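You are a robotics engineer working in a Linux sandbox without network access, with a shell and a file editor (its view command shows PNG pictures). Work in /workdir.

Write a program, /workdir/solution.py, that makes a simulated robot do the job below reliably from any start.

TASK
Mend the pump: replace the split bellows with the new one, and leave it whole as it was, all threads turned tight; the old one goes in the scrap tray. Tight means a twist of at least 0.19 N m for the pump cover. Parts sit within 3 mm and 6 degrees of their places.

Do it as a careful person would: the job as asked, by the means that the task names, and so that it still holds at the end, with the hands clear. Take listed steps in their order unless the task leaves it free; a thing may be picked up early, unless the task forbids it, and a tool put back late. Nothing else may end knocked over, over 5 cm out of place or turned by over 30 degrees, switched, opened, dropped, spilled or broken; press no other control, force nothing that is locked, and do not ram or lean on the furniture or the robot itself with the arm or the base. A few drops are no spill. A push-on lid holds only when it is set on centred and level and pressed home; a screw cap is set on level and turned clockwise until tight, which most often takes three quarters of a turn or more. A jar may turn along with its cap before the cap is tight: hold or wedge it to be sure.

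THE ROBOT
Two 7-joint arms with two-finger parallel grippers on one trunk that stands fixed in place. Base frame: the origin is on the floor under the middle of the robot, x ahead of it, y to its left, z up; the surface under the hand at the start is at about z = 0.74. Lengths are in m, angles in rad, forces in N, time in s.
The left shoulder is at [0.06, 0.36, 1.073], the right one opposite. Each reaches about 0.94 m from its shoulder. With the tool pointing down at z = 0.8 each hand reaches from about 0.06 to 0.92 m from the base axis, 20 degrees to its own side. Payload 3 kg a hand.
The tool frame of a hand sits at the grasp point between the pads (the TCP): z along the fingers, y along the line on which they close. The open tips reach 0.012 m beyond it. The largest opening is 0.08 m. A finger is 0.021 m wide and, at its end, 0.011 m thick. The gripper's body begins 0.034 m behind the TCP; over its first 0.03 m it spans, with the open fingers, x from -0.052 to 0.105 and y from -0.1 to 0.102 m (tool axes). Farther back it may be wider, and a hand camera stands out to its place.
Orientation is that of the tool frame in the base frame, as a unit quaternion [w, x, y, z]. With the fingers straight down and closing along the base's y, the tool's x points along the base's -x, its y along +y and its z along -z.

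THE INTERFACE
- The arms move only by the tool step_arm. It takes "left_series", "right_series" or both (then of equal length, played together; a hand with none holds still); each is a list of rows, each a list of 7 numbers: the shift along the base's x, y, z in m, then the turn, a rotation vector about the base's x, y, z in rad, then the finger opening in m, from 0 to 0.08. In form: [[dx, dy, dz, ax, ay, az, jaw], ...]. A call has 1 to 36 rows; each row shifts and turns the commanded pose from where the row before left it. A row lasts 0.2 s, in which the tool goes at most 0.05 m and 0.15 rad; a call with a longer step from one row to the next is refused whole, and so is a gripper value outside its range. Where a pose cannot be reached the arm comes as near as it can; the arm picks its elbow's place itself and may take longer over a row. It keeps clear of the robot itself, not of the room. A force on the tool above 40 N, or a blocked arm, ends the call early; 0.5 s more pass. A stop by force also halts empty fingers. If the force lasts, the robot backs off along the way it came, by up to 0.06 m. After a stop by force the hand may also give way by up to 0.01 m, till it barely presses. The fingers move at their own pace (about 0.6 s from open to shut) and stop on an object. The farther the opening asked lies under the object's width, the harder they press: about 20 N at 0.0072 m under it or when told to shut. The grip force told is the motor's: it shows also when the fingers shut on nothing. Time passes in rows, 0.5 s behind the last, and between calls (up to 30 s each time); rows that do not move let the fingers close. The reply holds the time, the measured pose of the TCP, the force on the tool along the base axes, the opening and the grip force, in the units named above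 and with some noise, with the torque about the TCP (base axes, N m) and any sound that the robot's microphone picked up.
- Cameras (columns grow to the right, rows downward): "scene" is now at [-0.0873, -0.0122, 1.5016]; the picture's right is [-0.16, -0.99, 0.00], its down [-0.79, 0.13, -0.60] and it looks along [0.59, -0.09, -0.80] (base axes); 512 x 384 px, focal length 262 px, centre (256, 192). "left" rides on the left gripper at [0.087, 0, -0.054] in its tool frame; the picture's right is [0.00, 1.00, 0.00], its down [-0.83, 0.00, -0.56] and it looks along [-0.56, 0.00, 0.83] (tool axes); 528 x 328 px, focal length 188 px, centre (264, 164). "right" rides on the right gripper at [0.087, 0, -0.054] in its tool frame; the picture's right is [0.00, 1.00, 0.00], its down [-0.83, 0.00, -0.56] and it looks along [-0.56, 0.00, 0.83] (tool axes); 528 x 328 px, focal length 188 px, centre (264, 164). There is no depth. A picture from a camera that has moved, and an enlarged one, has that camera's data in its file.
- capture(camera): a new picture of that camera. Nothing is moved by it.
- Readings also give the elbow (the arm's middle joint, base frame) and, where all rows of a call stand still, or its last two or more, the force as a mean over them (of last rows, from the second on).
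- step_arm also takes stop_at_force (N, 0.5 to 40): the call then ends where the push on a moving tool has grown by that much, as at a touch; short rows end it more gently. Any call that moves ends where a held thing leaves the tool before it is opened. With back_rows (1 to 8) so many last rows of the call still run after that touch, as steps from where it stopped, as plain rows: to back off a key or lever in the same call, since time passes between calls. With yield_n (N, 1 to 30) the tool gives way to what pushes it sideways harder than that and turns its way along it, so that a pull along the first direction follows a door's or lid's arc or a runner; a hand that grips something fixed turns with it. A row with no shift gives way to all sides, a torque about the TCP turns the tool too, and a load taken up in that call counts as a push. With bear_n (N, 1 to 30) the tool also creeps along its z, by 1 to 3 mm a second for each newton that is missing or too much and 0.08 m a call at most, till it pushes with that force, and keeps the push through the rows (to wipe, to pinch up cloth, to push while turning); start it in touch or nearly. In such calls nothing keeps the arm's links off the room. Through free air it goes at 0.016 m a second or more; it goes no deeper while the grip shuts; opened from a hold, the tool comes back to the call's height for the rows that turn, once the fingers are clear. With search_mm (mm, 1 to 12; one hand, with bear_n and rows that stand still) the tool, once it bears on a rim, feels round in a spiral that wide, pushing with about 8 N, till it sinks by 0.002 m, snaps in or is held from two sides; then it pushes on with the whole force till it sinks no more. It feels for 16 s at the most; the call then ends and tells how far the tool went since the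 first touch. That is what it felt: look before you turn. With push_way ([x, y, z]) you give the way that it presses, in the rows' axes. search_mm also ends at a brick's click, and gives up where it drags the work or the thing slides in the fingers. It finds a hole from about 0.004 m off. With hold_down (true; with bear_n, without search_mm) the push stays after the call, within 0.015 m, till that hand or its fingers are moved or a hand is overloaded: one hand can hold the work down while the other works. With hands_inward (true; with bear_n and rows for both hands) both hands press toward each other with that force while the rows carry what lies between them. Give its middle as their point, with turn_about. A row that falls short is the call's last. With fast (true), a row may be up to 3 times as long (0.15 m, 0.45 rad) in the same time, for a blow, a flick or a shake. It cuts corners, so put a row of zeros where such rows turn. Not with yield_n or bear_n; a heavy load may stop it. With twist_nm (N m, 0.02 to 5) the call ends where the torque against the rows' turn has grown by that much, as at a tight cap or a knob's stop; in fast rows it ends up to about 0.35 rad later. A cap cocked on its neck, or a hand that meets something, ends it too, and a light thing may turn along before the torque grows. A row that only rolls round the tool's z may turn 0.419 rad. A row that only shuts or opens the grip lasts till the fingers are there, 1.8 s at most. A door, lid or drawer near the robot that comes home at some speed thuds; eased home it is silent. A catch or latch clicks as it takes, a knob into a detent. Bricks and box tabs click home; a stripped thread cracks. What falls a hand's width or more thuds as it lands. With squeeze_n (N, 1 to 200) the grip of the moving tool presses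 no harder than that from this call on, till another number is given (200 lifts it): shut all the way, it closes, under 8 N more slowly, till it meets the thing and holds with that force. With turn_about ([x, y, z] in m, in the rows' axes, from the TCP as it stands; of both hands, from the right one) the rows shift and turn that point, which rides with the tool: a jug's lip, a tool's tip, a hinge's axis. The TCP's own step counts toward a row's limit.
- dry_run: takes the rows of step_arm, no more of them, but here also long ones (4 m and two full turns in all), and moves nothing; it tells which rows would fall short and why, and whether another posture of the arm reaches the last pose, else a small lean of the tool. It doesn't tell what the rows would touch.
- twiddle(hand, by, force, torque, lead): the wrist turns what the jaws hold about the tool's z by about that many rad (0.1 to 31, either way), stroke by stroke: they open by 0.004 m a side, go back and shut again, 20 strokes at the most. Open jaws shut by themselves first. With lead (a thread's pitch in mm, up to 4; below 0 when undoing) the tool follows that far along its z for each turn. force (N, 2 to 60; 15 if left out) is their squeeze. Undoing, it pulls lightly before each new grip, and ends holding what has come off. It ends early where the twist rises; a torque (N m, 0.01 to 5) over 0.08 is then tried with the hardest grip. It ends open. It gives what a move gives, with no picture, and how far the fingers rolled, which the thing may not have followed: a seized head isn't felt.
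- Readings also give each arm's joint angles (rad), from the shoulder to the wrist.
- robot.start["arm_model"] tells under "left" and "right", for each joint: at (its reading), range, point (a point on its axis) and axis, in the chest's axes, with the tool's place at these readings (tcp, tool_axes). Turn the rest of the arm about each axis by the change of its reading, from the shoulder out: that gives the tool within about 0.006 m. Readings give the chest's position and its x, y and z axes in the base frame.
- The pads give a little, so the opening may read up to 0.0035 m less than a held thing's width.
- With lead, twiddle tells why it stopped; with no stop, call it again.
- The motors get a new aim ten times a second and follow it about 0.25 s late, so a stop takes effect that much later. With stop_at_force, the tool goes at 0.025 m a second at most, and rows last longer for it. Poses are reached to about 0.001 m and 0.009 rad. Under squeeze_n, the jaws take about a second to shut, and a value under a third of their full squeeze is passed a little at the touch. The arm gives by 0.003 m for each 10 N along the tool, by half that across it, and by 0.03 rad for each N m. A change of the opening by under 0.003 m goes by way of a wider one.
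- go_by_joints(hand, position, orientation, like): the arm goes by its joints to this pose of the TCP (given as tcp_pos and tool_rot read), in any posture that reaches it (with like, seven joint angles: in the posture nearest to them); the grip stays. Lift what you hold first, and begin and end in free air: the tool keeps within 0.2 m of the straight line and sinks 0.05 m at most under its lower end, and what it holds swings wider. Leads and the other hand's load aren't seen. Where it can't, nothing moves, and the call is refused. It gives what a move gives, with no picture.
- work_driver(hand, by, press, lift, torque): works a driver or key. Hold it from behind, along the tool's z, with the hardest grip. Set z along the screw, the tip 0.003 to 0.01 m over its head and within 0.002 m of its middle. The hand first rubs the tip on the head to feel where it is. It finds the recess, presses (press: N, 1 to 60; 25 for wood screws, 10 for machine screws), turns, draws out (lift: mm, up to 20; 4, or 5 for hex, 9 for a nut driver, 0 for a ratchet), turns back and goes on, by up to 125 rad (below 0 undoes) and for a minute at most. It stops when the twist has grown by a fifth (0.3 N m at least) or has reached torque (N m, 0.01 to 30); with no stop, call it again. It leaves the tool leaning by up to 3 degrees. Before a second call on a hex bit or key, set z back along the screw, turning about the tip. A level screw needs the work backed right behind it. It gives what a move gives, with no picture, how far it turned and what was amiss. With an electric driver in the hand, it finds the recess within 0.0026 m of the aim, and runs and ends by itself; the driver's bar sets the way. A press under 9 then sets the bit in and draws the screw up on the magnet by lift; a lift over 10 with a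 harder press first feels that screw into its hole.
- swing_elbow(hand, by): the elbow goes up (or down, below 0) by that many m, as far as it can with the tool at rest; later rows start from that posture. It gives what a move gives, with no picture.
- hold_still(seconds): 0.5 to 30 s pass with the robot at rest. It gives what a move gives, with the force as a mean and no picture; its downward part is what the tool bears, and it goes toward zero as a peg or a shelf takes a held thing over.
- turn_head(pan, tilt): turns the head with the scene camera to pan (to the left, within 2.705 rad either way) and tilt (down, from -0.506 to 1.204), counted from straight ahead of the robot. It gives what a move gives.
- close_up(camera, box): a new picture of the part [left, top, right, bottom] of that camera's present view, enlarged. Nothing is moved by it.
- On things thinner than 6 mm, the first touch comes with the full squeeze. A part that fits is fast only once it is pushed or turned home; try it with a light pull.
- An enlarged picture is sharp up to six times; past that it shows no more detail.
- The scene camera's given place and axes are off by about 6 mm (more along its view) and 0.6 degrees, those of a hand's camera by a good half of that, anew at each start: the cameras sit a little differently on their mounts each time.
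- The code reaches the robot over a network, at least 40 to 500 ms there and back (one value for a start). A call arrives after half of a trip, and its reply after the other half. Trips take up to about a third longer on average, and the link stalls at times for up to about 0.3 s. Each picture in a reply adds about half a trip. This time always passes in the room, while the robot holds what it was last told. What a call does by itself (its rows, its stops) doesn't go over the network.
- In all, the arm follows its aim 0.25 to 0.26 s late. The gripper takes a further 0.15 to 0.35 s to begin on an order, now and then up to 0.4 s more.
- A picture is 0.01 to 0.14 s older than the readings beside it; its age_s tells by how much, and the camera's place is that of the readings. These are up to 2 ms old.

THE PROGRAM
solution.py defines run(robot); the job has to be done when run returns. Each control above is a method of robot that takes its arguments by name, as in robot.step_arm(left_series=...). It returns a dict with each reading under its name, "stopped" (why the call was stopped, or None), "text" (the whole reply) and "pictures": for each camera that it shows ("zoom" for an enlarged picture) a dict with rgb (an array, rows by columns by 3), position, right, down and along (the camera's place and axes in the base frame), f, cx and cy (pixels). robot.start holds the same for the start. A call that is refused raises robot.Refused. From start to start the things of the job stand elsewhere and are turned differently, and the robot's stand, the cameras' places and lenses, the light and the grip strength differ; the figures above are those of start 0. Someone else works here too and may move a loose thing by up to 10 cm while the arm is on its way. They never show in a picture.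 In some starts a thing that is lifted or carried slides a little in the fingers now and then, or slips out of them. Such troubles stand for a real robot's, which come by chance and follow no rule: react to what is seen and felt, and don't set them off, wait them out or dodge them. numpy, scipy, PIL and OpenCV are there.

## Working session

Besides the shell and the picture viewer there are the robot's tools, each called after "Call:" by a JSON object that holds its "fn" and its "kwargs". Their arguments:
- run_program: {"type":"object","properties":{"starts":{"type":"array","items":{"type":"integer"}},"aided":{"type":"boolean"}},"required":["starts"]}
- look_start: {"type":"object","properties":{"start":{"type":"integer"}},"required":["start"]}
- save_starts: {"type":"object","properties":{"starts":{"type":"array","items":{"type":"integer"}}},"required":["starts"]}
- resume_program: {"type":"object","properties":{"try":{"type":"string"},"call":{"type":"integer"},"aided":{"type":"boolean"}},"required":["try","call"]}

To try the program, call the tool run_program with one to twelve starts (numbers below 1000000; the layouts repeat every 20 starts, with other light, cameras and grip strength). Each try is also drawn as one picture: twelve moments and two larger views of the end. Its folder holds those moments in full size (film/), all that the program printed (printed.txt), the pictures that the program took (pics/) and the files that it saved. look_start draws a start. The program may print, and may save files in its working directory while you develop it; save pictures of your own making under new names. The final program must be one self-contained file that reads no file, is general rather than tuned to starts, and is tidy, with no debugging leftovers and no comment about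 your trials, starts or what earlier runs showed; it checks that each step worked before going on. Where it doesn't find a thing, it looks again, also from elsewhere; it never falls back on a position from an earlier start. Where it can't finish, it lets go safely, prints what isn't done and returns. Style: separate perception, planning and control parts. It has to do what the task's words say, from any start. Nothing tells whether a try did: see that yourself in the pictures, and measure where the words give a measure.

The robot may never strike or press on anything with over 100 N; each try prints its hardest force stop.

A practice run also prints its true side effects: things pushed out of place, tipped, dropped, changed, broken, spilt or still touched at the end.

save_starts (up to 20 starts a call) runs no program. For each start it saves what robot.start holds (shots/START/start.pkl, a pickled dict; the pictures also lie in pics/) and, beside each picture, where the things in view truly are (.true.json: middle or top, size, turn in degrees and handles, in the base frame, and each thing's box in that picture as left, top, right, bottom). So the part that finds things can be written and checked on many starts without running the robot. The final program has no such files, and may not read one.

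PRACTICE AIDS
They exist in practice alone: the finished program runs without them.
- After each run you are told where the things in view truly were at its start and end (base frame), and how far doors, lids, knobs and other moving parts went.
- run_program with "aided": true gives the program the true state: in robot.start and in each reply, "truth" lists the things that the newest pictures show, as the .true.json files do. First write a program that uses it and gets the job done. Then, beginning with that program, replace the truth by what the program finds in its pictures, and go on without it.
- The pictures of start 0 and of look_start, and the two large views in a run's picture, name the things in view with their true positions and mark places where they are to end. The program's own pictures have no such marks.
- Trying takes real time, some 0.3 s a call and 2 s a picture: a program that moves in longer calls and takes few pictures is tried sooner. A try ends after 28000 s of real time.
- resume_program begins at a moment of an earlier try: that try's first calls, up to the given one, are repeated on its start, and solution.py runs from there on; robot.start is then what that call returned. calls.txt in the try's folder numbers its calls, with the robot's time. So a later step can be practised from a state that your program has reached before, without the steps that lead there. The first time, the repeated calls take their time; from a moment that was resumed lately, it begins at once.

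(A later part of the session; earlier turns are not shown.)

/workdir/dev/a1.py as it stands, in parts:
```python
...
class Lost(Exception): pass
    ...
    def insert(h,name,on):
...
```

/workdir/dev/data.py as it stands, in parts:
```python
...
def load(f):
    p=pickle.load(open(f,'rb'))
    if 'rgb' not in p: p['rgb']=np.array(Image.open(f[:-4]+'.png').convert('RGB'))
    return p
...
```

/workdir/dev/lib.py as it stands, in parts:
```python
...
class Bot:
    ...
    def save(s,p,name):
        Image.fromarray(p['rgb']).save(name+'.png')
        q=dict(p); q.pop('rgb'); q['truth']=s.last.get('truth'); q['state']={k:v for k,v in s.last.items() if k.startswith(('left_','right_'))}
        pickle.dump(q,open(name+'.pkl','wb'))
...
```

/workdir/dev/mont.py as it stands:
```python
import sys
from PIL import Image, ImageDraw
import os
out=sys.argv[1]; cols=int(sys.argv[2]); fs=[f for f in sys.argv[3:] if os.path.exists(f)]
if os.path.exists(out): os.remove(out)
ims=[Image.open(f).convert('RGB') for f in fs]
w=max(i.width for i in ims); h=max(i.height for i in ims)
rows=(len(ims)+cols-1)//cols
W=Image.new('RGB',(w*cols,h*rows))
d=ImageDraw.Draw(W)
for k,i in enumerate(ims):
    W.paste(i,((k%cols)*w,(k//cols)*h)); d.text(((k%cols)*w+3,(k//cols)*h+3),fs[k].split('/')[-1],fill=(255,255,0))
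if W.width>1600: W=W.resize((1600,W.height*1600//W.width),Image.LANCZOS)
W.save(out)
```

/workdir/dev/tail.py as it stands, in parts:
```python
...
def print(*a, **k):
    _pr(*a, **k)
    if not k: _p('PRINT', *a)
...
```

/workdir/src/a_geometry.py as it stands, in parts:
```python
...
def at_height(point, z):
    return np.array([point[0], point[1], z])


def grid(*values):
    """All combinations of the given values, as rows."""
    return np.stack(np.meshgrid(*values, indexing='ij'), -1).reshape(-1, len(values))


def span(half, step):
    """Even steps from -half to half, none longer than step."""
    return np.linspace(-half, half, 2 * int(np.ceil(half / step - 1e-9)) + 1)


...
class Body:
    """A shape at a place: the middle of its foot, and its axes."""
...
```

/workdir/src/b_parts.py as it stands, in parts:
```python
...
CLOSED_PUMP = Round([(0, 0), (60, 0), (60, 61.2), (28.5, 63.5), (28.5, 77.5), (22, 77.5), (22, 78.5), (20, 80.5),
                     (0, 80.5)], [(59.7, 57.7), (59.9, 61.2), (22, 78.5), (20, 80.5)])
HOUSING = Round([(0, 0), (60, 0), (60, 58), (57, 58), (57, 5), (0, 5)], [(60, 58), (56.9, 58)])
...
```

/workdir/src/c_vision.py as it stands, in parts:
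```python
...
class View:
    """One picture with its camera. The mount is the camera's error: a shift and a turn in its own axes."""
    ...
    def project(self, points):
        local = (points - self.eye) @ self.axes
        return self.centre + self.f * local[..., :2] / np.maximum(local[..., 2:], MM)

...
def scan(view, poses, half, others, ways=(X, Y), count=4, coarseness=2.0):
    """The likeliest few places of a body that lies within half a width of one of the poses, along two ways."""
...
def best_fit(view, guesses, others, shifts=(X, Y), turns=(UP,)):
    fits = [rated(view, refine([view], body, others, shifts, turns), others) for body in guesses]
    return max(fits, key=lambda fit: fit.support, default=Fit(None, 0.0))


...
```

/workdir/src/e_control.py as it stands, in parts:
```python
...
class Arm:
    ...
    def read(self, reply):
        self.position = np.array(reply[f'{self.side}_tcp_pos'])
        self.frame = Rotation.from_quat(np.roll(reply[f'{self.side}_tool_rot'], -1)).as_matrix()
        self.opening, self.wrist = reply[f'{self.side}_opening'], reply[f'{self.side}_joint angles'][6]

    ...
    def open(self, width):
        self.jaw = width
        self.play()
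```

```bash
cd /workdir && cat src/f_job.py dev/tail.py dev/build.sh dev/buildx.sh dev/sub.py
```

```text
# ======================================================================================================================
# The job
# ======================================================================================================================

STROKE = 3.0  # of the wrist on the cover
TIGHT = 0.3  # N m; the cover needs 0.19
ATTEMPTS = 8

Load = namedtuple('Load', 'part grip')  # a part in the hand, and its pose in the tool frame


class Mender:
    def __init__(self, robot):
        self.robot = robot
        self.right, self.left = Arm(robot, 'right'), Arm(robot, 'left')
        self.cameras = {arm: HandCamera(robot, arm) for arm in (self.right, self.left)}
        self.scene = Camera(robot, 'scene')
        self.arm, self.load, self.bench = self.right, None, None

    def steps(self):
        steps = [('find the pump, the mat, the tray and the new bellows', self.survey),
                 ('unscrew the cover', self.unscrew)]
        steps += [(f'take the {part.name} off', lambda part=part: self.take_off(part))
                  for part in (COVER, *INSIDE[::-1])]
        steps += [('put the split bellows in the scrap tray', self.scrap)]
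        steps += [(f'put the {part.name} in', lambda part=part: self.put_in(part)) for part in (NEW_BELLOWS, *INSIDE)]
        return steps + [('screw the cover on tight', self.close_pump),
                        ('make sure that the split bellows lies in the tray', self.scrap)]

    # ---- Getting to know the bench

    def survey(self):
        for arm in (self.left, self.right):
            arm.move(arm.rest, DOWN)
        pump = self.spot_pump()
        mat, tray, bellows = (self.spot(shape, pump) for shape in (MAT, TRAY, BELLOWS))
        self.arm.travel(pump.top + 0.13 * UP, DOWN, pump.top[2] + 0.13)
        near = measure(self.cameras[self.arm].close_up(pump.top, 0.11), [pump], 0.04, [])
        if near.body is None:
            raise Trouble('the hand camera does not see the pump')
        exact = self.calibrate_on(Body(CLOSED_PUMP, at_height(near.body.foot, pump.foot[2])), [])
        self.scene.offset = (pump.foot - exact.foot) * [1, 1, 0]
        self.bench = Bench(exact, *(body.moved(exact.foot - pump.foot) for body in (mat, tray, bellows)))

    def spot_pump(self):
        for pan in (-0.1, -0.6, 0.4, -0.1):
            self.robot.turn_head(pan=pan, tilt=0.9)
            poses = tiled([Body(CLOSED_PUMP, [0.6, 0, BENCH_HEIGHT + STAND])], 0.6, 0.1)
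            for guess in scan(self.scene.capture(), poses, 0.1, [], count=5, coarseness=1):
                fit = measure(self.scene.close_up(guess.top, 0.2), [guess], 0.02, [])
                if fit.support >= SEEN:
                    return Body(CLOSED_PUMP, at_height(guess.foot, guess.foot[2]))
        raise Trouble('the pump is not to be seen')

    def spot(self, shape, pump):
        """Finds a thing on the bench near the pump with the scene camera."""
        poses = tiled(Body(shape, at_height(pump.foot, BENCH_HEIGHT)).spun(), 0.45, 0.15)
        for aside in (0.0, 0.2, -0.2):
            view = self.scene.close_up(pump.foot + aside * Y, 0.36 if aside == 0 else 0.3)
            fit = best_fit(view, scan(view, poses, 0.15, [pump], count=3, coarseness=2.2), [pump])
            if fit.body and best_fit(view, [fit.body], [pump], (X, Y, UP)).support >= SEEN:
                return fit.body
        raise Trouble('something is not to be seen')

    def calibrate_on(self, body, others):
        """Looks at the body from five poses to learn the errors of the hand's camera; returns its true place."""
        arm, camera = self.arm, self.cameras[self.arm]
        for _ in range(3):
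            arm.jaw = 0.08
            arm.travel(body.top + 0.13 * UP, DOWN, body.top[2] + 0.08)
            yaw, lean = self.first_yaw(), rotation(-0.5 * np.sign(arm.shoulder[1]) * X)
            poses = [(0.13, DOWN), (0.08, lean @ DOWN)]
            poses += [(height, rotation(UP * (yaw + turn)) @ DOWN) for height, turn in ((0.04, 0), (0.07, 1.5), (0.06, 3))]
            views = []
            for height, frame in poses:
                arm.move(body.top - frame[:, 2] * height, frame)
                views.append(camera.close_up(body.top - 0.01 * UP, 0.075))
            arm.roll(-yaw - 3)
            exact = camera.learn(views, body, others)
            if camera.calibrated:
                return exact
        raise Trouble(f'the {arm.side} camera could not be calibrated')

    def first_yaw(self):
        """Where a stroke of the wrist can begin."""
        lowest, highest = self.arm.yaw_range()
        return float(np.clip(0.0, lowest, highest - STROKE))

    # ---- Looking

    def use(self, arm):
        """Changes hands."""
        if arm is not self.arm:
            self.arm.travel(self.arm.rest, DOWN, self.bench.travel_height() + 0.05)
            self.arm = arm
        if not self.cameras[arm].calibrated and arm.reaches(self.bench.housing.foot):
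            self.calibrate_on(self.bench.housing, list(self.bench.parts.values()))

    def hover(self, body):
        """Brings the empty hand over the body, or as near as it reaches."""
        bench, arm = self.bench, self.arm
        distance = np.clip(flat_distance(body.middle, arm.shoulder), 0.33, REACH)
        position = arm.shoulder + unit((body.middle - arm.shoulder) * [1, 1, 0]) * distance
        arm.travel(at_height(position, max(body.highest + 0.06, bench.travel_height())), DOWN, bench.travel_height())

    def in_view(self, but=None):
        """The things that may hide a part from the hand's camera."""
        bodies = self.bench.bodies(but) + [self.arm.fingers()]
        return bodies + [self.load.grip.carried(self.arm.position, self.arm.frame)] if self.load else bodies

    def close_up(self, body):
        return self.cameras[self.arm].close_up(body.middle, max(body.shape.radius + 0.012, 0.038))

    def find(self, part):
        """Looks for the part where it is thought to be, then all around; returns it as it is now."""
        bench, believed = self.bench, self.bench.parts[part]
        self.hover(believed)
        view = self.close_up(believed)
        fit = measure(view, believed.spun(), 0.012, self.in_view(part))
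        if fit.support < SEEN + 0.1 and bench.in_pump(believed.middle):
            seated = measure(view, bench.seat(part).spun(), 0.012, self.in_view(part))
            fit = max(fit, seated, key=lambda fit: fit.support)
        if fit.support < SEEN:
            fit = self.search(part)
        elif bench.in_pump(fit.body.middle):
            self.follow_guides(view, part, fit.body)
        bench.parts[part] = fit.body
        return fit.body

    def follow_guides(self, view, part, body):
        """Notes how the parts under this one have shifted."""
        self.bench.parts[part] = body
        view = self.close_up(self.bench.housing.moved(0.025 * UP))
        others = [other for other in self.in_view() if other is not self.bench.housing]
        fit = best_fit(view, scan(view, [self.bench.housing], 4 * MM, others), others, turns=())
        _p('   housing', _b(fit.body), round(fit.support, 2), fit.body and np.round((fit.body.foot - self.bench.housing.foot) * 1000, 1))
        if fit.support >= SEEN:
            self.bench.housing = fit.body
        if part is PLATE and self.bench.in_pump(self.bench.parts[NEW_BELLOWS].middle):
            fit = measure(view, [self.bench.parts[NEW_BELLOWS]], 4 * MM, self.in_view(NEW_BELLOWS))
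            if fit.support >= SEEN:
                self.bench.parts[NEW_BELLOWS] = fit.body

    def search(self, part):
        bench, believed = self.bench, self.bench.parts[part]
        tile = float(np.clip(4 * part.shape.radius, 0.045, 0.12))
        shifts = sorted(grid(span(0.24, 2 * tile), span(0.24, 2 * tile), [0]), key=np.linalg.norm)
        for shift in shifts:
            standing = Body(part.shape, at_height(believed.middle + shift, bench.height))
            if abs(standing.foot[0] - bench.mat.foot[0]) > 0.2:
                continue
            if flat_distance(standing.foot, self.arm.position) > 0.14:
                self.hover(standing)
            view = self.cameras[self.arm].close_up(standing.middle, 1.2 * tile + part.shape.radius)
            poses = tiled(standing.spun()[::2], tile, tile / 2)
            for guess in scan(view, poses, tile / 2, self.in_view(part), count=3, coarseness=1.5):
                if rated(view, refine([view], guess, self.in_view(part), (X, Y)), self.in_view(part)).support > 0.35:
                    self.hover(guess)
                    fit = measure(self.close_up(guess), guess.spun(), 0.012, self.in_view(part))
                    if fit.support >= SEEN:
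                        return fit
        raise Trouble(f'the {part.name} is not to be found')

    def find_tray(self):
        bench = self.bench
        for camera, half in ((self.cameras[self.arm], 0.02), (self.scene, 0.15), (self.cameras[self.arm], 0.15)):
            view = camera.close_up(bench.tray.middle, half + 0.1)
            others = [body for body in self.in_view() if body is not bench.tray]
            poses = [bench.tray] if half < 0.05 else tiled(bench.tray.spun(), half, 0.05)
            fit = best_fit(view, scan(view, poses, min(half, 0.05), others, coarseness=3), others)
            if fit.support >= SEEN:
                bench.tray = fit.body
                return
        raise Trouble('the scrap tray is not to be found')

    def check_load(self):
        """Measures how the part lies in the fingers now; returns whether it could be made out."""
        arm, (part, grip) = self.arm, self.load
        if arm.opening < part.width / 2:
            raise Trouble(f'the {part.name} is no longer in the hand')
        view = self.cameras[arm].close_up(self.held().middle, max(part.shape.radius + 0.01, 0.024))
        fit = measure_held(view, self.held(), arm.fingers())
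        if fit.support >= SEEN - 0.05:
            self.note_load(part, fit.body)
        return fit.support >= SEEN - 0.05

    def note_load(self, part, body):
        """Notes where the part lies in the fingers, which centre it between them."""
        grip = body.relative(self.arm.position, self.arm.frame)
        self.load = Load(part, grip.moved(-grip.at(min(part.hold, part.shape.height))[1] * Y))

    # ---- Handling

    def choose_pose(self, part, body, grips):
        for position, frame in hand_poses(self.bench, part, body, grips, self.arm.yaw_range())[:12]:
            plain = self.arm.reaches(position) and np.allclose(frame, DOWN, atol=0.1)
            if plain or self.arm.can_take(position, frame):
                return position, frame
        raise Trouble(f'the {self.arm.side} hand has no pose for the {part.name}')

    def pick(self, part):
        """Takes hold of the part, which has just been found."""
        arm, body = self.arm, self.bench.parts[part]
        position, frame = self.choose_pose(part, body, grips_for(part))
        arm.jaw = part.opening
        way = frame[:, 2] * (body.highest - position[2] + 0.022)
        arm.travel(position - way, frame, arm.aim[2])
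        arm.settle(position - way, 1.5 * MM)
        if arm.feel(position - arm.position, 6, 0.005) and np.linalg.norm(position - arm.position) > 3 * MM:
            raise Trouble(f'the fingers touched something on the way to the {part.name}')
        near = Body(part.near, body.foot, body.frame)
        view = self.cameras[arm].close_up(body.middle, max(part.shape.radius + 0.01, 0.024))
        fit = measure(view, near.spun(), 5 * MM, self.in_view(part))
        if fit.support < SEEN - 0.05:
            raise Trouble(f'the {part.name} is not between the fingers')
        arm.settle(position + fit.body.middle - body.middle, 0.7 * MM)
        arm.close(part.squeeze)
        self.note_load(part, fit.body)
        del self.bench.parts[part]
        if abs(arm.opening - part.width) > 3.5 * MM:
            self.let_go()
            raise Trouble(f'the fingers did not close on the {part.name} as they should')

    def held(self):
        return self.load.grip.carried(self.arm.position, self.arm.frame)

    def lift(self):
        """Raises the load until it clears everything on the bench."""
        for _ in range(3):
            missing = self.bench.carry_height(self.load.part) - self.held().lowest
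            if missing < 3 * MM:
                break
            self.arm.move(self.arm.aim + missing * UP, step=0.015)
            self.check_load()

    def carry(self, place):
        """Brings the load over the place, upright; returns whether its pose in the fingers is known."""
        self.lift()
        grip = self.load.grip
        frame = turning(DOWN @ grip.axis, UP) @ DOWN
        self.arm.move(at_height(place, self.bench.carry_height(self.load.part)) - frame @ grip.foot, frame, 0.03)
        return self.check_load()

    def lower(self, place, entry, mouth=None):
        """Lowers the load until it touches, by way of the mouth of its guide; returns its height over the place."""
        arm, (part, grip) = self.arm, self.load
        position, frame = self.choose_pose(part, Body(part.shape, place), [grip])
        above = position + (entry + 3 * MM) * UP
        arm.move(at_height(position, max(arm.aim[2], above[2])), frame, 0.03)
        touched = arm.aim[2] > above[2] + 2 * MM and arm.feel((above[2] - arm.position[2]) * UP, 3, 0.005)
        for over, height, down in ((place if mouth is None else mouth, entry + 3 * MM, entry), (place, 3 * MM, 8 * MM)):
            if not touched:
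                arm.settle(at_height(over, place[2] + height) - arm.frame @ grip.foot)
                touched = arm.feel(-down * UP, 3, 0.002)
        if not touched:
            raise Trouble(f'there is nothing under the {part.name} where it should stand')
        return self.held().foot[2] - place[2]

    def let_go(self):
        part, body = self.load.part, self.held()
        self.arm.open(part.opening)
        self.bench.parts[part], self.load = Body(part.shape, body.foot, body.frame), None

    def park(self, arms):
        """Stands the load on a free place that these arms reach."""
        bench, part = self.bench, self.load.part
        for _ in range(ATTEMPTS):
            places = bench.free_places(part, arms)
            if not len(places):
                break
            standing = Body(part.shape, places[0])
            self.carry(standing.foot)
            view = self.cameras[self.arm].close_up(standing.foot, part.shape.radius + 0.03)
            if looks_empty(view, standing, self.in_view()) and self.lower(standing.foot, 5 * MM) < 4 * MM:
                self.let_go()
                return
            bench.taken.append(Body(VALVE.shape, standing.foot))
        raise Trouble(f'there is no free place for the {part.name}')

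    def recover(self):
        """After trouble: notes a load that has fallen, parks one that is still held, and backs the hand off."""
        arm = self.arm
        if self.load:
            arm.play()
            if arm.opening < self.load.part.width / 2:
                self.let_go()
            else:
                self.park([arm])
        arm.move(arm.aim - arm.aim_frame[:, 2] * 0.03)
        arm.rise(self.bench.travel_height())

    def transfer(self, part, is_done, destination, deliver):
        """Moves a part, as often as it takes, until it is seen to be where it belongs."""
        last = None
        for _ in range(ATTEMPTS):
            try:
                self.use(self.arm_for(self.bench.parts[part].middle, destination()))
                self.find(part)
                if is_done():
                    return
                if self.arm is self.arm_for(self.bench.parts[part].middle, destination()):
                    self.pick(part)
                    if self.arm.reaches(destination()):
                        deliver()
                    else:
                        self.park([self.left, self.right])
                    self.find(part)
                    if is_done():
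                        return
            except Trouble as trouble:
                print(f'Once more: {trouble}.')
                last = trouble
                self.recover()
        raise Trouble(f'the {part.name} did not get to its place ({last})')

    def arm_for(self, source, destination):
        """The arm that reaches both places, or else the one nearer to the first."""
        for arm in (self.right, self.left):
            if arm.reaches(source, destination):
                return arm
        return min((self.right, self.left), key=lambda arm: flat_distance(source, arm.shoulder))

    # ---- The steps

    def take_off(self, part):
        bench = self.bench
        self.transfer(part, lambda: flat_distance(bench.parts[part].middle, bench.housing.foot) > 0.11,
                      lambda: bench.mat.foot, lambda: self.park([self.arm]))

    def scrap(self):
        bench = self.bench

        def deliver():
            for _ in range(3):
                place = bench.tray.at(TRAY.floor)
                self.carry(place)
                self.find_tray()
                if flat_distance(place, bench.tray.foot) < 0.03:
                    if self.lower(bench.tray.at(TRAY.floor), 5 * MM) > 4 * MM:
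                        raise Trouble('the split bellows did not go down into the tray')
                    return self.let_go()
            raise Trouble('the scrap tray does not stay in its place')

        def is_done():
            if flat_distance(bench.parts[OLD_BELLOWS].middle, bench.tray.foot) > 0.12:
                return False
            self.find_tray()
            return bench.in_tray(bench.parts[OLD_BELLOWS])

        self.transfer(OLD_BELLOWS, is_done, lambda: bench.tray.foot, deliver)

    def put_in(self, part):
        bench = self.bench

        def deliver():
            guide = bench.parts[GUIDES[part]] if part in GUIDES else bench.housing
            mouth = at_height(guide.top, bench.seat(part).foot[2])
            if not self.carry(mouth):
                raise Trouble(f'it is not clear how the {part.name} lies in the fingers')
            if self.lower(bench.seat(part).foot if part is PLATE else mouth, part.entry, mouth) > part.entry - 4 * MM:
                raise Trouble(f'the {part.name} did not go in')
            self.let_go()

        self.transfer(part, lambda: bench.is_seated(part), lambda: bench.housing.foot, deliver)

    def stroke(self, cover, turn, **options):
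        """Takes the cover by its collar and turns it along its thread; returns the turn made and why it stopped."""
        arm = self.arm
        arm.move(cover.top + 2 * MM * UP)
        arm.settle(cover.top + 2 * MM * UP, 0.7 * MM)
        arm.close(40)
        if abs(arm.opening - COVER.width) > 3.5 * MM:
            arm.open(COVER.opening)
            raise Trouble('the fingers did not close on the collar of the cover')
        before = arm.frame
        stopped = arm.play(UP * PITCH * turn / (2 * np.pi), UP * turn, **options)
        made = rotation_vector(arm.frame @ before.T)[2]
        arm.open(COVER.opening)
        arm.move(arm.aim + 3 * MM * UP)
        return made, stopped

    def unscrew(self):
        bench, arm = self.bench, self.arm
        loose = bench.seat(COVER)
        for _ in range(3):
            cover = bench.parts[COVER]
            self.hover(cover)
            yaw = self.first_yaw()
            arm.jaw = COVER.opening
            arm.move(cover.top + 0.015 * UP, rotation(UP * yaw) @ DOWN)
            for _ in range(3):
                made, _ = self.stroke(cover, STROKE, turn_step=0.25)
                cover = cover.moved(UP * min(PITCH * made / (2 * np.pi), loose.foot[2] - cover.foot[2]))
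                arm.roll(-made)
            bench.parts[COVER] = cover
            if self.find(COVER).foot[2] > loose.foot[2] - MM:
                return
        raise Trouble('the cover does not come loose')

    def tighten(self):
        """Screws the cover down until the twist rises; returns whether it then sits level at the thread's end."""
        bench, arm = self.bench, self.arm
        cover, yaw, total = bench.parts[COVER], self.first_yaw() + STROKE, 0.0
        arm.jaw = COVER.opening
        arm.move(cover.top + 0.015 * UP)
        arm.roll(yaw)
        for _ in range(5):
            made, stopped = self.stroke(cover, -STROKE, turn_step=0.1, twist_nm=TIGHT)
            total -= made
            cover = cover.moved(UP * max(PITCH * made / (2 * np.pi), bench.seat(COVER).foot[2] - THREAD - cover.foot[2]))
            if stopped:
                break
            arm.roll(-made)
        bench.parts[COVER] = cover
        arm.move(arm.aim + 0.02 * UP)
        cover = self.find(COVER)
        depth = bench.seat(COVER).foot[2] - cover.foot[2]
        return stopped and 'torque grew' in stopped and total > 2 * np.pi and depth > THREAD - 1.5 * MM and cover.tilt < 0.04

    def close_pump(self):
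        for _ in range(3):
            self.put_in(COVER)
            if self.tighten():
                return
            self.unscrew()
            self.take_off(COVER)
        raise Trouble('the cover does not come tight')

    def withdraw(self):
        """Puts down what is held, as well as may be, and takes the hand away."""
        if self.bench:
            try:
                self.recover()
            except (Trouble, self.robot.Refused) as trouble:
                print(f'The hand could not be cleared as planned: {trouble}.')
                if self.load:
                    self.arm.play(-0.15 * UP, step=0.004, stop_at_force=3)
                    self.let_go()
        self.arm.play(UP * max(BENCH_HEIGHT + 0.2 - self.arm.aim[2], 0))
        self.arm.play(self.arm.rest - self.arm.aim, rotation_vector(DOWN @ self.arm.aim_frame.T))


def run(robot):
    mender = Mender(robot)
    steps = mender.steps()
    try:
        while steps:
            steps[0][1]()
            steps.pop(0)
        print('The pump is mended.')
    except (Trouble, robot.Refused) as trouble:
        print(f'Gave up: {trouble}. Not done: {"; ".join(name for name, _ in steps)}.')
    mender.withdraw()


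# DEV LOGGING
import time as _time, functools as _ft, pickle as _pk
_log = open('log.txt', 'w'); _S = {'n': 0, 'clock': 0, 'truth': None, 'views': 0}
def _p(*a):
    __import__('builtins').print('[%d %.0f]' % (_S['n'], _S['clock']), *a, file=_log, flush=True)
def _b(b):
    if b is None: return None
    return '(%.4f %.4f %.4f tilt %.1f)' % (*b.foot, np.degrees(b.tilt))
class _Rec:
    def __init__(s, r): s._r = r; s.start = r.start; s.Refused = r.Refused
    def __getattr__(s, k):
        f = getattr(s._r, k)
        def g(**kw):
            o = f(**kw); _S['n'] += 1; _S['clock'] = o.get('clock', _S['clock'])
            if o.get('truth'): _S['truth'] = o['truth']
            if k == 'close_up' and kw['camera'] != 'scene' and _S.get('m'):
                a = getattr(_S['m'], kw['camera']); c = _S['m'].cameras[a]; z = o['pictures']['zoom']
                d = (z['position'] - c.offset - a.position - a.frame @ CAMERA_PLACE) * 1000
                if np.abs(d).max() > 0.4: _p('      arm moved on', np.round(d, 1))
            if k == 'dry_run': _p('DRY', o['text'][:300])
            if k == 'step_arm':
                h = 'left' if 'left_series' in kw else 'right'
                extra = [l for l in o['text'].split('\n') if not l.startswith(('left_', 'right_', 'clock', 'chest', 'head pan', 'left joints allow', 'right joints allow', 'stops so far'))]
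                F = np.linalg.norm(o[h + '_force'])
                if extra or F > 6: _p('   step', o[h + '_tcp_pos'], 'F', o[h + '_force'], 'T', o[h + '_wrist_torque'], 'op', o[h + '_opening'], ' | '.join(extra)[:260])
            return o
        return g
def _wrap(name, fmt):
    f = globals()[name]
    def g(*a, **k):
        t = _time.process_time(); r = f(*a, **k); _p('  ', name, fmt(r, *a), '%.1fs' % (_time.process_time() - t)); return r
    globals()[name] = g
_wrap('measure', lambda r, v, poses, *a: '%s sup %.2f d %s' % (_b(r.body), r.support, r.body and np.round((r.body.middle - poses[0].middle) * 1000, 1)))
_wrap('measure_held', lambda r, v, e, f: '%s sup %.2f slide %s' % (_b(r.body), r.support, r.body and np.round((r.body.middle - e.middle) * 1000, 1)))
_wrap('looks_empty', lambda r, v, b, o: '%s %s' % (r, _b(b)))
_wrap('calibrate', lambda r, v, *a: '%s sup %.2f mount %s' % (_b(r.body), r.support, np.round(v[0].mount * 1000, 1)))
_pr = print
def print(*a, **k):
    _pr(*a, **k)
    if not k: _p('PRINT', *a)
def _wrapm(name, after=None):
    f = getattr(Mender, name)
    def g(self, *a, **k):
        _S['m'] = self; _p(name.upper(), *[x.name for x in a if isinstance(x, Part)], self.arm.side)
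        try: r = f(self, *a, **k)
        except Trouble as t:
            _p('  TROUBLE in', name, t); raise
        if after: _p('   ->', name, after(self, r, *a))
        return r
    setattr(Mender, name, g)
def _truth(part):
    for t in _S['truth'] or []:
        if t['name'] == part.name and 'centre' in t: return 'truth', t['centre'], t['tilt']
for _n in ('take_off', 'put_in', 'scrap', 'search', 'recover', 'unscrew', 'park'): _wrapm(_n)
_wrapm('find', lambda s, r, part: (np.round(r.middle, 4).tolist(), _truth(part)))
_wrapm('pick', lambda s, r, part: ('op', s.arm.opening, 'grip', _b(s.load.grip), 'yaw', np.round(rotation_vector(s.arm.frame @ DOWN.T), 2).tolist()))
_wrapm('lower', lambda s, r, place, *e: ('gap %.1f' % (r * 1000), 'off', np.round((s.held().foot - place)[:2] * 1000, 1).tolist()))
_wrapm('stroke', lambda s, r, *a: (round(r[0], 2), r[1]))
_wrapm('tighten', lambda s, r: r)
_wrapm('find_tray', lambda s, r: _b(s.bench.tray))
_wrapm('survey', lambda s, r: [_b(b) for b in (s.bench.housing, s.bench.mat, s.bench.tray, s.bench.parts[NEW_BELLOWS])])
_run = run
def run(robot):
    _run(_Rec(robot)); _p('END')
#!/bin/bash
cd /workdir
cat src/a_geometry.py src/b_parts.py src/c_vision.py src/d_planning.py src/e_control.py src/f_job.py > solution.py
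if [ "$1" != "final" ]; then cat dev/tail.py >> solution.py; fi
python3 -m py_compile solution.py && wc -l solution.py
#!/bin/bash
cd /workdir; dev/build.sh >/dev/null && cat dev/$1.py >> solution.py && python3 -m py_compile solution.py && wc -l solution.py
def sub(p, old, new):
    s=open(p).read(); assert s.count(old)==1, (p, s.count(old), old); open(p,'w').write(s.replace(old,new))
def between(p, a, b, new):
    s=open(p).read(); i=s.index(a); j=s.index(b,i+1) if b else len(s); open(p,'w').write(s[:i]+new+s[j:])
G='src/a_geometry.py'; B='src/b_parts.py'; V='src/c_vision.py'; P='src/d_planning.py'; C='src/e_control.py'; J='src/f_job.py'; T='dev/tail.py'
```

```bash
cd /workdir && ls; ls runs 2>/dev/null | tail -30; cat dev/odd.py dev/pics.py
```

```text
__pycache__
all_scene.png
dev
m1.png
m2.png
pics
r_button.png
r_cover.png
r_housing.png
r_new.png
r_plate.png
r_spring.png
r_valve.png
runs
shots
solution.py
src
start0
016_start2
016_start3
016_start4
016_start5
017_start1
017_start10
017_start11
017_start12
017_start13
017_start14
017_start15
017_start5
017_start6
017_start7
017_start8
017_start9
018_start1
019_start10
019_start11
019_start12
019_start13
019_start14
019_start15
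019_start16
019_start5
019_start6
019_start7
019_start8
019_start9
020_start14
import re,sys,glob,numpy as np
for d in sorted(sum((glob.glob('runs/'+p+'*') for p in sys.argv[1:] if not p.startswith('-')),[]),key=lambda s:(s.split('_')[0],int(re.search(r'start(\d+)',s).group(1)))):
    L=open(d+'/log.txt').read().split('\n'); out=[]; step=''
    for l in L:
        m=re.search(r'\] (TAKE_OFF|PUT_IN|SCRAP|UNSCREW|TIGHTEN)(.*) (left|right)$',l)
        if m: step=m.group(1)[0]+m.group(2)
        odd=False
        m=re.search(r'(measure|measure_held) .*sup (\S+) (d|slide) \[(.*?)\]',l)
        if m and '[5 ' not in l and '[10 ' not in l:
            v=np.array(m.group(4).split(),float)
            odd=float(m.group(2))<0.5 or np.abs(v).max()>(2 if m.group(3)=='slide' else 4.5) and not('button' in step and -13<v[2]<0 and np.abs(v[:2]).max()<3)
        if re.search('PRINT|SEARCH|heard|left the|False|out of reach|force on the tool (is|above)|NOTE',l): odd=True
        if odd: out.append('   %s: %s'%(step,re.sub(r' +',' ',re.sub(r'F \[.*?\] T \[.*?\]','',l))[:150]))
    print(d[5:],L[-2]); print('\n'.join(out[:(60 if '-a' in sys.argv else 9)]))
"""pics.py run call [call...] : montage of the pictures taken at these calls"""
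import sys,os,subprocess,glob
run=sys.argv[1] if os.path.isdir(sys.argv[1]) else 'runs/'+sys.argv[1]
calls=[l.split() for l in open(run+'/calls.txt') if l.strip() and l.split()[0].isdigit()]
shots=[(int(c[0]),c[3]) for c in calls if c[3] in('close_up','capture')]
files=[f for f in sorted(glob.glob(run+'/pics/*.png'),key=lambda f:int(os.path.basename(f).split('_')[0])) if not os.path.basename(f).startswith('000')]
assert len(files)==len(shots),(len(files),len(shots))
m={c:f for (c,_),f in zip(shots,files)}
if __name__=='__main__':
    sel=[]
    for a in sys.argv[2:]:
        lo,hi=(map(int,a.split('-')) if '-' in a else (int(a),int(a)))
        sel+=[m[c] for c in sorted(m) if lo<=c<=hi]
    print([ (c,os.path.basename(f)) for c,f in m.items() if f in sel])
    subprocess.run(['python3','dev/mont.py','m1.png',str(min(len(sel),4 if len(sel)>6 else 3))]+sel)
```

```bash
cd /workdir && grep -n -A22 "SCRAP" runs/019_start12/log.txt | head -40 | cut -c1-230; sed -n 175,192p runs/019_start12/calls.txt | cut -c1-200; python3 dev/pics.py 019_start12 172-190
```

```text
122:[168 251] SCRAP right
123-[168 251] FIND split bellows right
124-[170 255]       arm moved on [-0.2 -0.4  0.2]
125-[170 255]    measure (0.5309 -0.1204 0.7558 tilt 0.4) sup 0.72 d [ 0.8 -0.4  0.7] 1.7s
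126-[171 255]    housing (0.5302 -0.1184 0.7501 tilt 0.0) 0.85 [-1.1  2.   0. ]
127-[171 255]    -> find ([0.5307, -0.1204, 0.7788], ('truth', [0.531, -0.12, 0.778], 0))
128-[171 255] PICK split bellows right
129-[174 260]    measure (0.5308 -0.1202 0.7558 tilt 0.4) sup 0.72 d [-0.1  0.2  0. ] 0.8s
130-[176 263]    -> pick ('op', 0.0313, 'grip', '(0.0001 -0.0001 0.0447 tilt 179.8)', 'yaw', [0.0, -0.01, -0.0])
131-[178 265]    measure_held (0.5307 -0.1205 0.8211 tilt 0.4) sup 0.59 slide [ 0.4  0.1 -0.5] 1.4s
132-[179 269]    step [0.4791, 0.0456, 0.8676] F [-0.4, 1.2, -0.2] T [-0.16, -0.04, -0.01] op 0.0 stopped in row 8 (right hand): the held thing left the tool; the commanded pose is now the measured one
133-[179 269] PRINT Once more: the right arm was stopped: stopped in row 8 (right hand): the held thing left the tool; the commanded pose is now the measured one.
134-[179 269] RECOVER right
135-[183 272] FIND split bellows right
136-[185 274]       arm moved on [-0.3 -0.2  0.4]
137-[185 274]    measure (0.4691 0.0396 0.8229 tilt 0.3) sup 0.06 d [-11.8  -3.    0. ] 2.3s
138-[185 274] SEARCH split bellows right
139-[194 301]    measure (0.6280 0.1309 0.7401 tilt 0.0) sup 0.66 d [1.8 0.2 0. ] 1.0s
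140-[194 301]    -> find ([0.628, 0.1309, 0.7631], None)
141-[194 301] PICK split bellows right
142-[198 306]    measure (0.6277 0.1313 0.7401 tilt 0.0) sup 0.70 d [-0.3  0.4  0. ] 1.0s
143-[202 312]    -> pick ('op', 0.0311, 'grip', '(0.0003 -0.0001 0.0452 tilt 179.8)', 'yaw', [0.0, -0.0, -0.0])
144-[204 314]    measure_held (0.6273 0.1299 0.8224 tilt 0.1) sup 0.66 slide [0.2 0.1 0.2] 1.1s
175 261.5 s step_arm
176 263.4 s step_arm
177 265.2 s step_arm
178 265.3 s close_up
179 268.6 s step_arm
180 269.4 s step_arm
181 270.6 s step_arm
182 271.6 s step_arm
183 272.5 s step_arm
184 273.5 s step_arm
185 273.6 s close_up
186 275.9 s close_up
187 281.4 s step_arm
188 281.4 s close_up
189 288.7 s step_arm
190 288.8 s close_up
191 295.8 s step_arm
192 295.9 s close_up
[(174, '205_zoom.png'), (178, '209_zoom.png'), (185, '217_zoom.png'), (186, '218_zoom.png'), (188, '220_zoom.png'), (190, '223_zoom.png')]
```

View /workdir/m1.png

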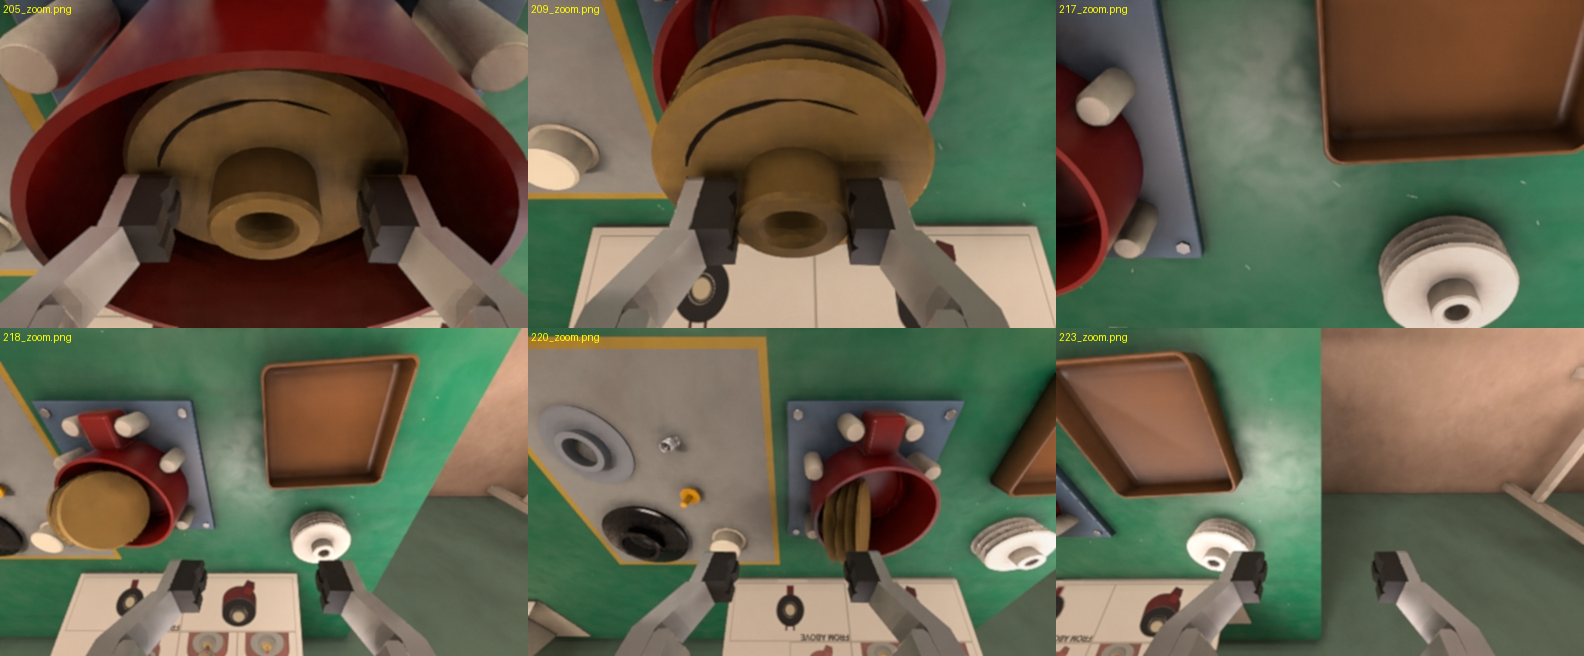

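```bash
cd /workdir && python3 dev/odd.py 01[5-9] -a | grep -E "^start|slide" | grep -B1 slide | grep -v '^--' | cut -c1-170 | head -50; grep -B8 -A8 "no longer\|left the" runs/016_start3/log.txt | cut -c1-200 | head -40
```

```text
   T valve spring: [106 173] measure_held (0.4296 -0.4303 0.8366 tilt 17.7) sup 0.42 slide [ 6.5 -0.2 -0.9] 6.8s
   P valve spring: [257 379] measure_held (0.4204 -0.4281 0.8362 tilt 0.2) sup 0.49 slide [ 1.4 1.6 -1.3] 4.9s
   P valve spring: [259 387] measure_held (0.4779 -0.2202 0.8376 tilt 0.3) sup 0.62 slide [-2.3 0.6 1.6] 0.7s
   P pressure plate: [297 542] measure_held (0.5815 -0.0230 0.8195 tilt 0.1) sup 0.73 slide [-1.6 0.3 -3.4] 0.5s
   T pump cover: [486 709] measure_held (0.5218 -0.3689 0.8385 tilt 0.3) sup 0.74 slide [ 0. -0.5 -7.1] 0.4s
   T pump button: [80 136] measure_held (0.6313 -0.0685 0.8212 tilt 0.8) sup 0.59 slide [ -0. -0.5 -16.9] 3.7s
   P valve spring: [312 502] measure_held (0.5382 -0.1219 0.8272 tilt 27.2) sup 0.39 slide [15.2 0. -9.9] 4.9s
   T valve spring: [109 196] measure_held (0.4678 -0.2773 0.8353 tilt 0.1) sup 0.48 slide [ 0.5 0.3 -0.2] 5.2s
   P new bellows: [196 350] measure_held (0.5289 -0.0188 0.8198 tilt 0.1) sup 0.70 slide [-0. 0. -2.4] 1.4s
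   T valve spring: [109 168] measure_held (0.4717 -0.3308 0.8372 tilt 0.2) sup 0.47 slide [-0.2 0.2 -0.2] 6.0s
   T valve spring: [105 190] measure_held (0.4681 -0.2802 0.8360 tilt 0.0) sup 0.49 slide [ 0.3 -0.1 -0.2] 5.5s
[70 122] FIND pump button right
[72 125]    measure (0.6311 -0.0686 0.8073 tilt 0.3) sup 0.83 d [0.4 1.3 0.8] 1.9s
[72 125]    -> find ([0.631, -0.0686, 0.8196], ('truth', [0.631, -0.069, 0.818], 0))
[72 125] PICK pump button right
[75 130]    measure (0.6310 -0.0687 0.8073 tilt 0.3) sup 0.74 d [-0.1 -0.1  0. ] 0.9s
[78 135]    -> pick ('op', 0.0434, 'grip', '(0.0001 -0.0000 0.0183 tilt 179.8)', 'yaw', [0.0, -0.01, -0.0])
[78 135] PARK right
[80 136]    measure_held (0.6313 -0.0685 0.8212 tilt 0.8) sup 0.59 slide [ -0.   -0.5 -16.9] 3.7s
[81 141]    step [0.631, -0.0681, 0.8562] F [-0.3, 0.9, -0.5] T [-0.01, -0.01, 0.02] op 0.0002 stopped in row 1 (right hand): the held thing left the tool; the commanded pose is now the measured one
[81 141]   TROUBLE in park the right arm was stopped: stopped in row 1 (right hand): the held thing left the tool; the commanded pose is now the measured one
[81 141] RECOVER right
[84 144] FIND pump button right
[86 145]    measure (0.6260 -0.0650 0.8151 tilt 4.4) sup 0.37 d [-4.6  2.7 -6.1] 1.7s
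[86 145]    measure (0.6313 -0.0676 0.8074 tilt 0.3) sup 0.78 d [0.5 2.4 0.9] 1.5s
[86 145]    -> find ([0.6312, -0.0676, 0.8197], ('truth', [0.631, -0.067, 0.818], 0))
[86 145] PICK pump button right
[89 152]    measure (0.6311 -0.0675 0.8069 tilt 0.2) sup 0.77 d [-0.1  0.  -0.6] 1.0s
[90 155]    -> pick ('op', 0.0431, 'grip', '(-0.0002 0.0000 0.0187 tilt 179.8)', 'yaw', [0.0, -0.01, -0.0])
```

```bash
cd /workdir && cat > /tmp/m.py <<'E'
import sys,subprocess,re
sys.path.insert(0,'dev')
out=[]
for s in (5,6,7,8,9,10,11,13,14,15,16,12):
    run='runs/019_start%d'%s
    L=open(run+'/log.txt').read().split('\n')
    i=[k for k,l in enumerate(L) if 'SCRAP' in l][0]
    c=[int(re.match(r'\[(\d+)',l).group(1)) for l in L[i:] if 'housing' in l][0]
    sys.argv=['x',run]
    g={'__name__':'x'}; exec(open('dev/pics.py').read(),g)
    out.append(g['m'][c])
subprocess.run(['python3','dev/mont.py','m1.png','4']+out)
E
python3 /tmp/m.py; python3 - <<'E'
import json
print(json.dumps(json.load(open('/workdir/shots/3/pics/000_scene.true.json')))[:1800])
E
```

```text
{"time_s": 0.0, "things": [{"name": "new bellows", "centre": [0.702, 0.114, 0.763], "size": [0.088, 0.088, 0.046], "yaw": 7.0, "tilt": 0, "foot_top_z": [0.74, 0.786], "box": [244, 170, 265, 189]}, {"name": "pump button", "centre": [0.63, -0.07, 0.818], "size": [0.052, 0.051, 0.024], "yaw": -90.0, "tilt": 0, "foot_top_z": [0.806, 0.83], "box": [296, 179, 308, 188]}, {"name": "pump cover", "centre": [0.63, -0.07, 0.814], "size": [0.12, 0.12, 0.026], "yaw": -90.0, "tilt": 0, "foot_top_z": [0.801, 0.827], "box": [285, 175, 318, 199]}, {"name": "scrap tray", "top": [0.56, 0.207, 0.744], "size": [0.134, 0.124], "yaw": -98.0}, {"name": "pump lid housing", "centre": [0.62, -0.07, 0.779], "size": [0.12, 0.168, 0.058], "yaw": -90.0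, "tilt": 0, "foot_top_z": [0.75, 0.808], "box": [284, 188, 317, 215]}, {"name": "scrap tray", "centre": [0.56, 0.207, 0.755], "size": [0.14, 0.13, 0.03], "yaw": -98.0, "tilt": 0, "foot_top_z": [0.74, 0.77], "box": [202, 186, 248, 222]}]}
```

View /workdir/m1.png

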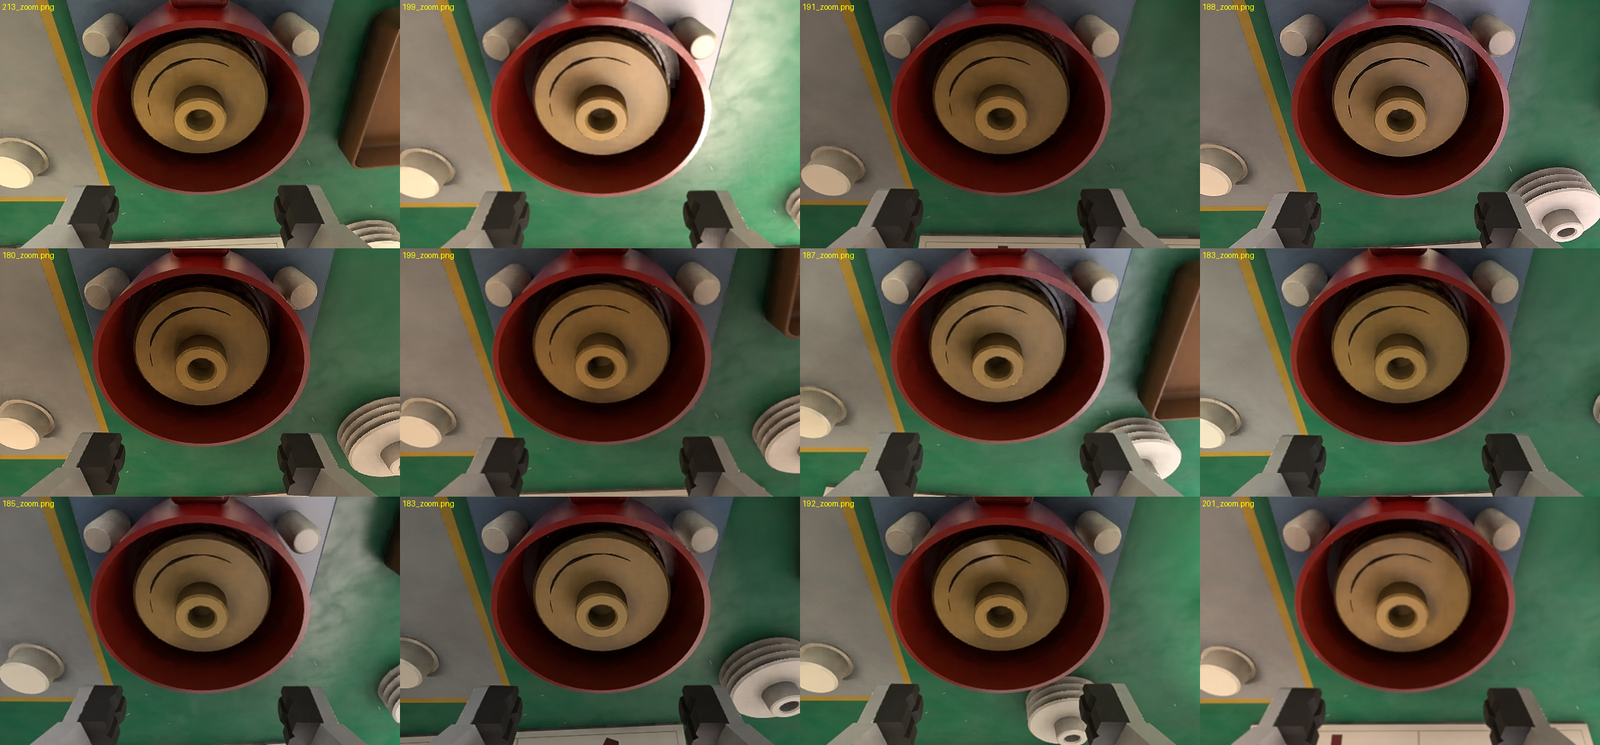

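```bash
cd /workdir && grep -m2 "calibrate\|survey" runs/019_start12/log.txt | cut -c1-200; cat runs/019_start12/pics/220_zoom.json; cat dev/E.py; cat > dev/t_peg.py <<'E'
import sys,json,pickle,re; sys.path.insert(0,'dev')
from E import *
from PIL import Image
def load(run,name):
    j=json.load(open(f'{run}/pics/{name}.json')); return j
E
python3 dev/pics.py 019_start12 1-40
```

```text
[21 46]    calibrate (0.5299 -0.1200 0.7501 tilt 0.0) sup 0.67 mount [ 0.5  0.6  5.9  2.1 -2.3 -4.6] 1.0s
[21 46]    -> survey ['(0.5299 -0.1200 0.7501 tilt 0.0)', '(0.5470 -0.3656 0.7401 tilt 0.0)', '(0.4617 0.1080 0.7401 tilt 0.0)', '(0.6300 0.1289 0.7401 tilt 0.0)']
{"position": [0.3968, -0.1993, 0.9514], "right": [0.0006, 1.0, -0.0001], "down": [0.8251, -0.0004, 0.565], "along": [0.565, -0.0004, -0.8251], "f": 188.5, "cx": 264.0, "cy": 164.0, "age_s": 0.021}import os
for _f in ('a_geometry','b_parts','c_vision'):
    exec(compile(open('/workdir/src/%s.py'%_f).read(),_f,'exec'))
[(4, '005_scene.png'), (5, '006_zoom.png'), (6, '007_zoom.png'), (7, '008_zoom.png'), (8, '010_zoom.png'), (10, '013_zoom.png'), (12, '016_zoom.png'), (14, '018_zoom.png'), (16, '020_zoom.png'), (18, '023_zoom.png'), (20, '025_zoom.png')]
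```

```bash
cd /workdir && cat > dev/t_peg.py <<'E'
import sys,json; sys.path.insert(0,'dev')
from E import *
from PIL import Image
run='runs/019_start12/pics/'
def load(name,mount,offset=np.zeros(3)):
    j=json.load(open(run+name+'.json')); j={k:np.array(v) if isinstance(v,list) else v for k,v in j.items()}
    j['rgb']=np.array(Image.open(run+name+'.png').convert('RGB')); return View(j,offset,mount)
m=np.array([0.5,0.6,5.9,2.1,-2.3,-4.6])*1e-3
P=np.array([0.53,-0.12,0.75])
out=[]
for name in ('013_zoom','218_zoom','220_zoom'):
    v=load(name,m)
    H=Body(HOUSING,P) if name!='013_zoom' else Body(CLOSED_PUMP,P)
    f=best_fit(v,scan(v,[H],0.012,[]),[],turns=()); print(f.body.foot,f.support); d=f.body.foot-P
    row=[]
    for z in (0.75,0.785):
        s=span(0.15,0.0006); pts=grid(s,s,[0])+at_height(P+d,z)
        im=cv2.remap(v.rgb,v.project(pts).reshape(len(s),len(s),2).astype(np.float32),None,cv2.INTER_LINEAR)
        for k in range(0,len(s),50): 
            im[k,::3]=(255,255,0); im[::3,k]=(255,255,0)
        row.append(im)
    out.append(np.vstack(row))
Image.fromarray(np.hstack(out)).save('m1.png')
E
python3 dev/t_peg.py
```

```text
[ 0.53003177 -0.11959117  0.75      ] 0.7707659414271719
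[ 0.53149646 -0.11876252  0.75      ] 0.555893599115524
[ 0.53033694 -0.11749048  0.75      ] 0.6069301395297846
```

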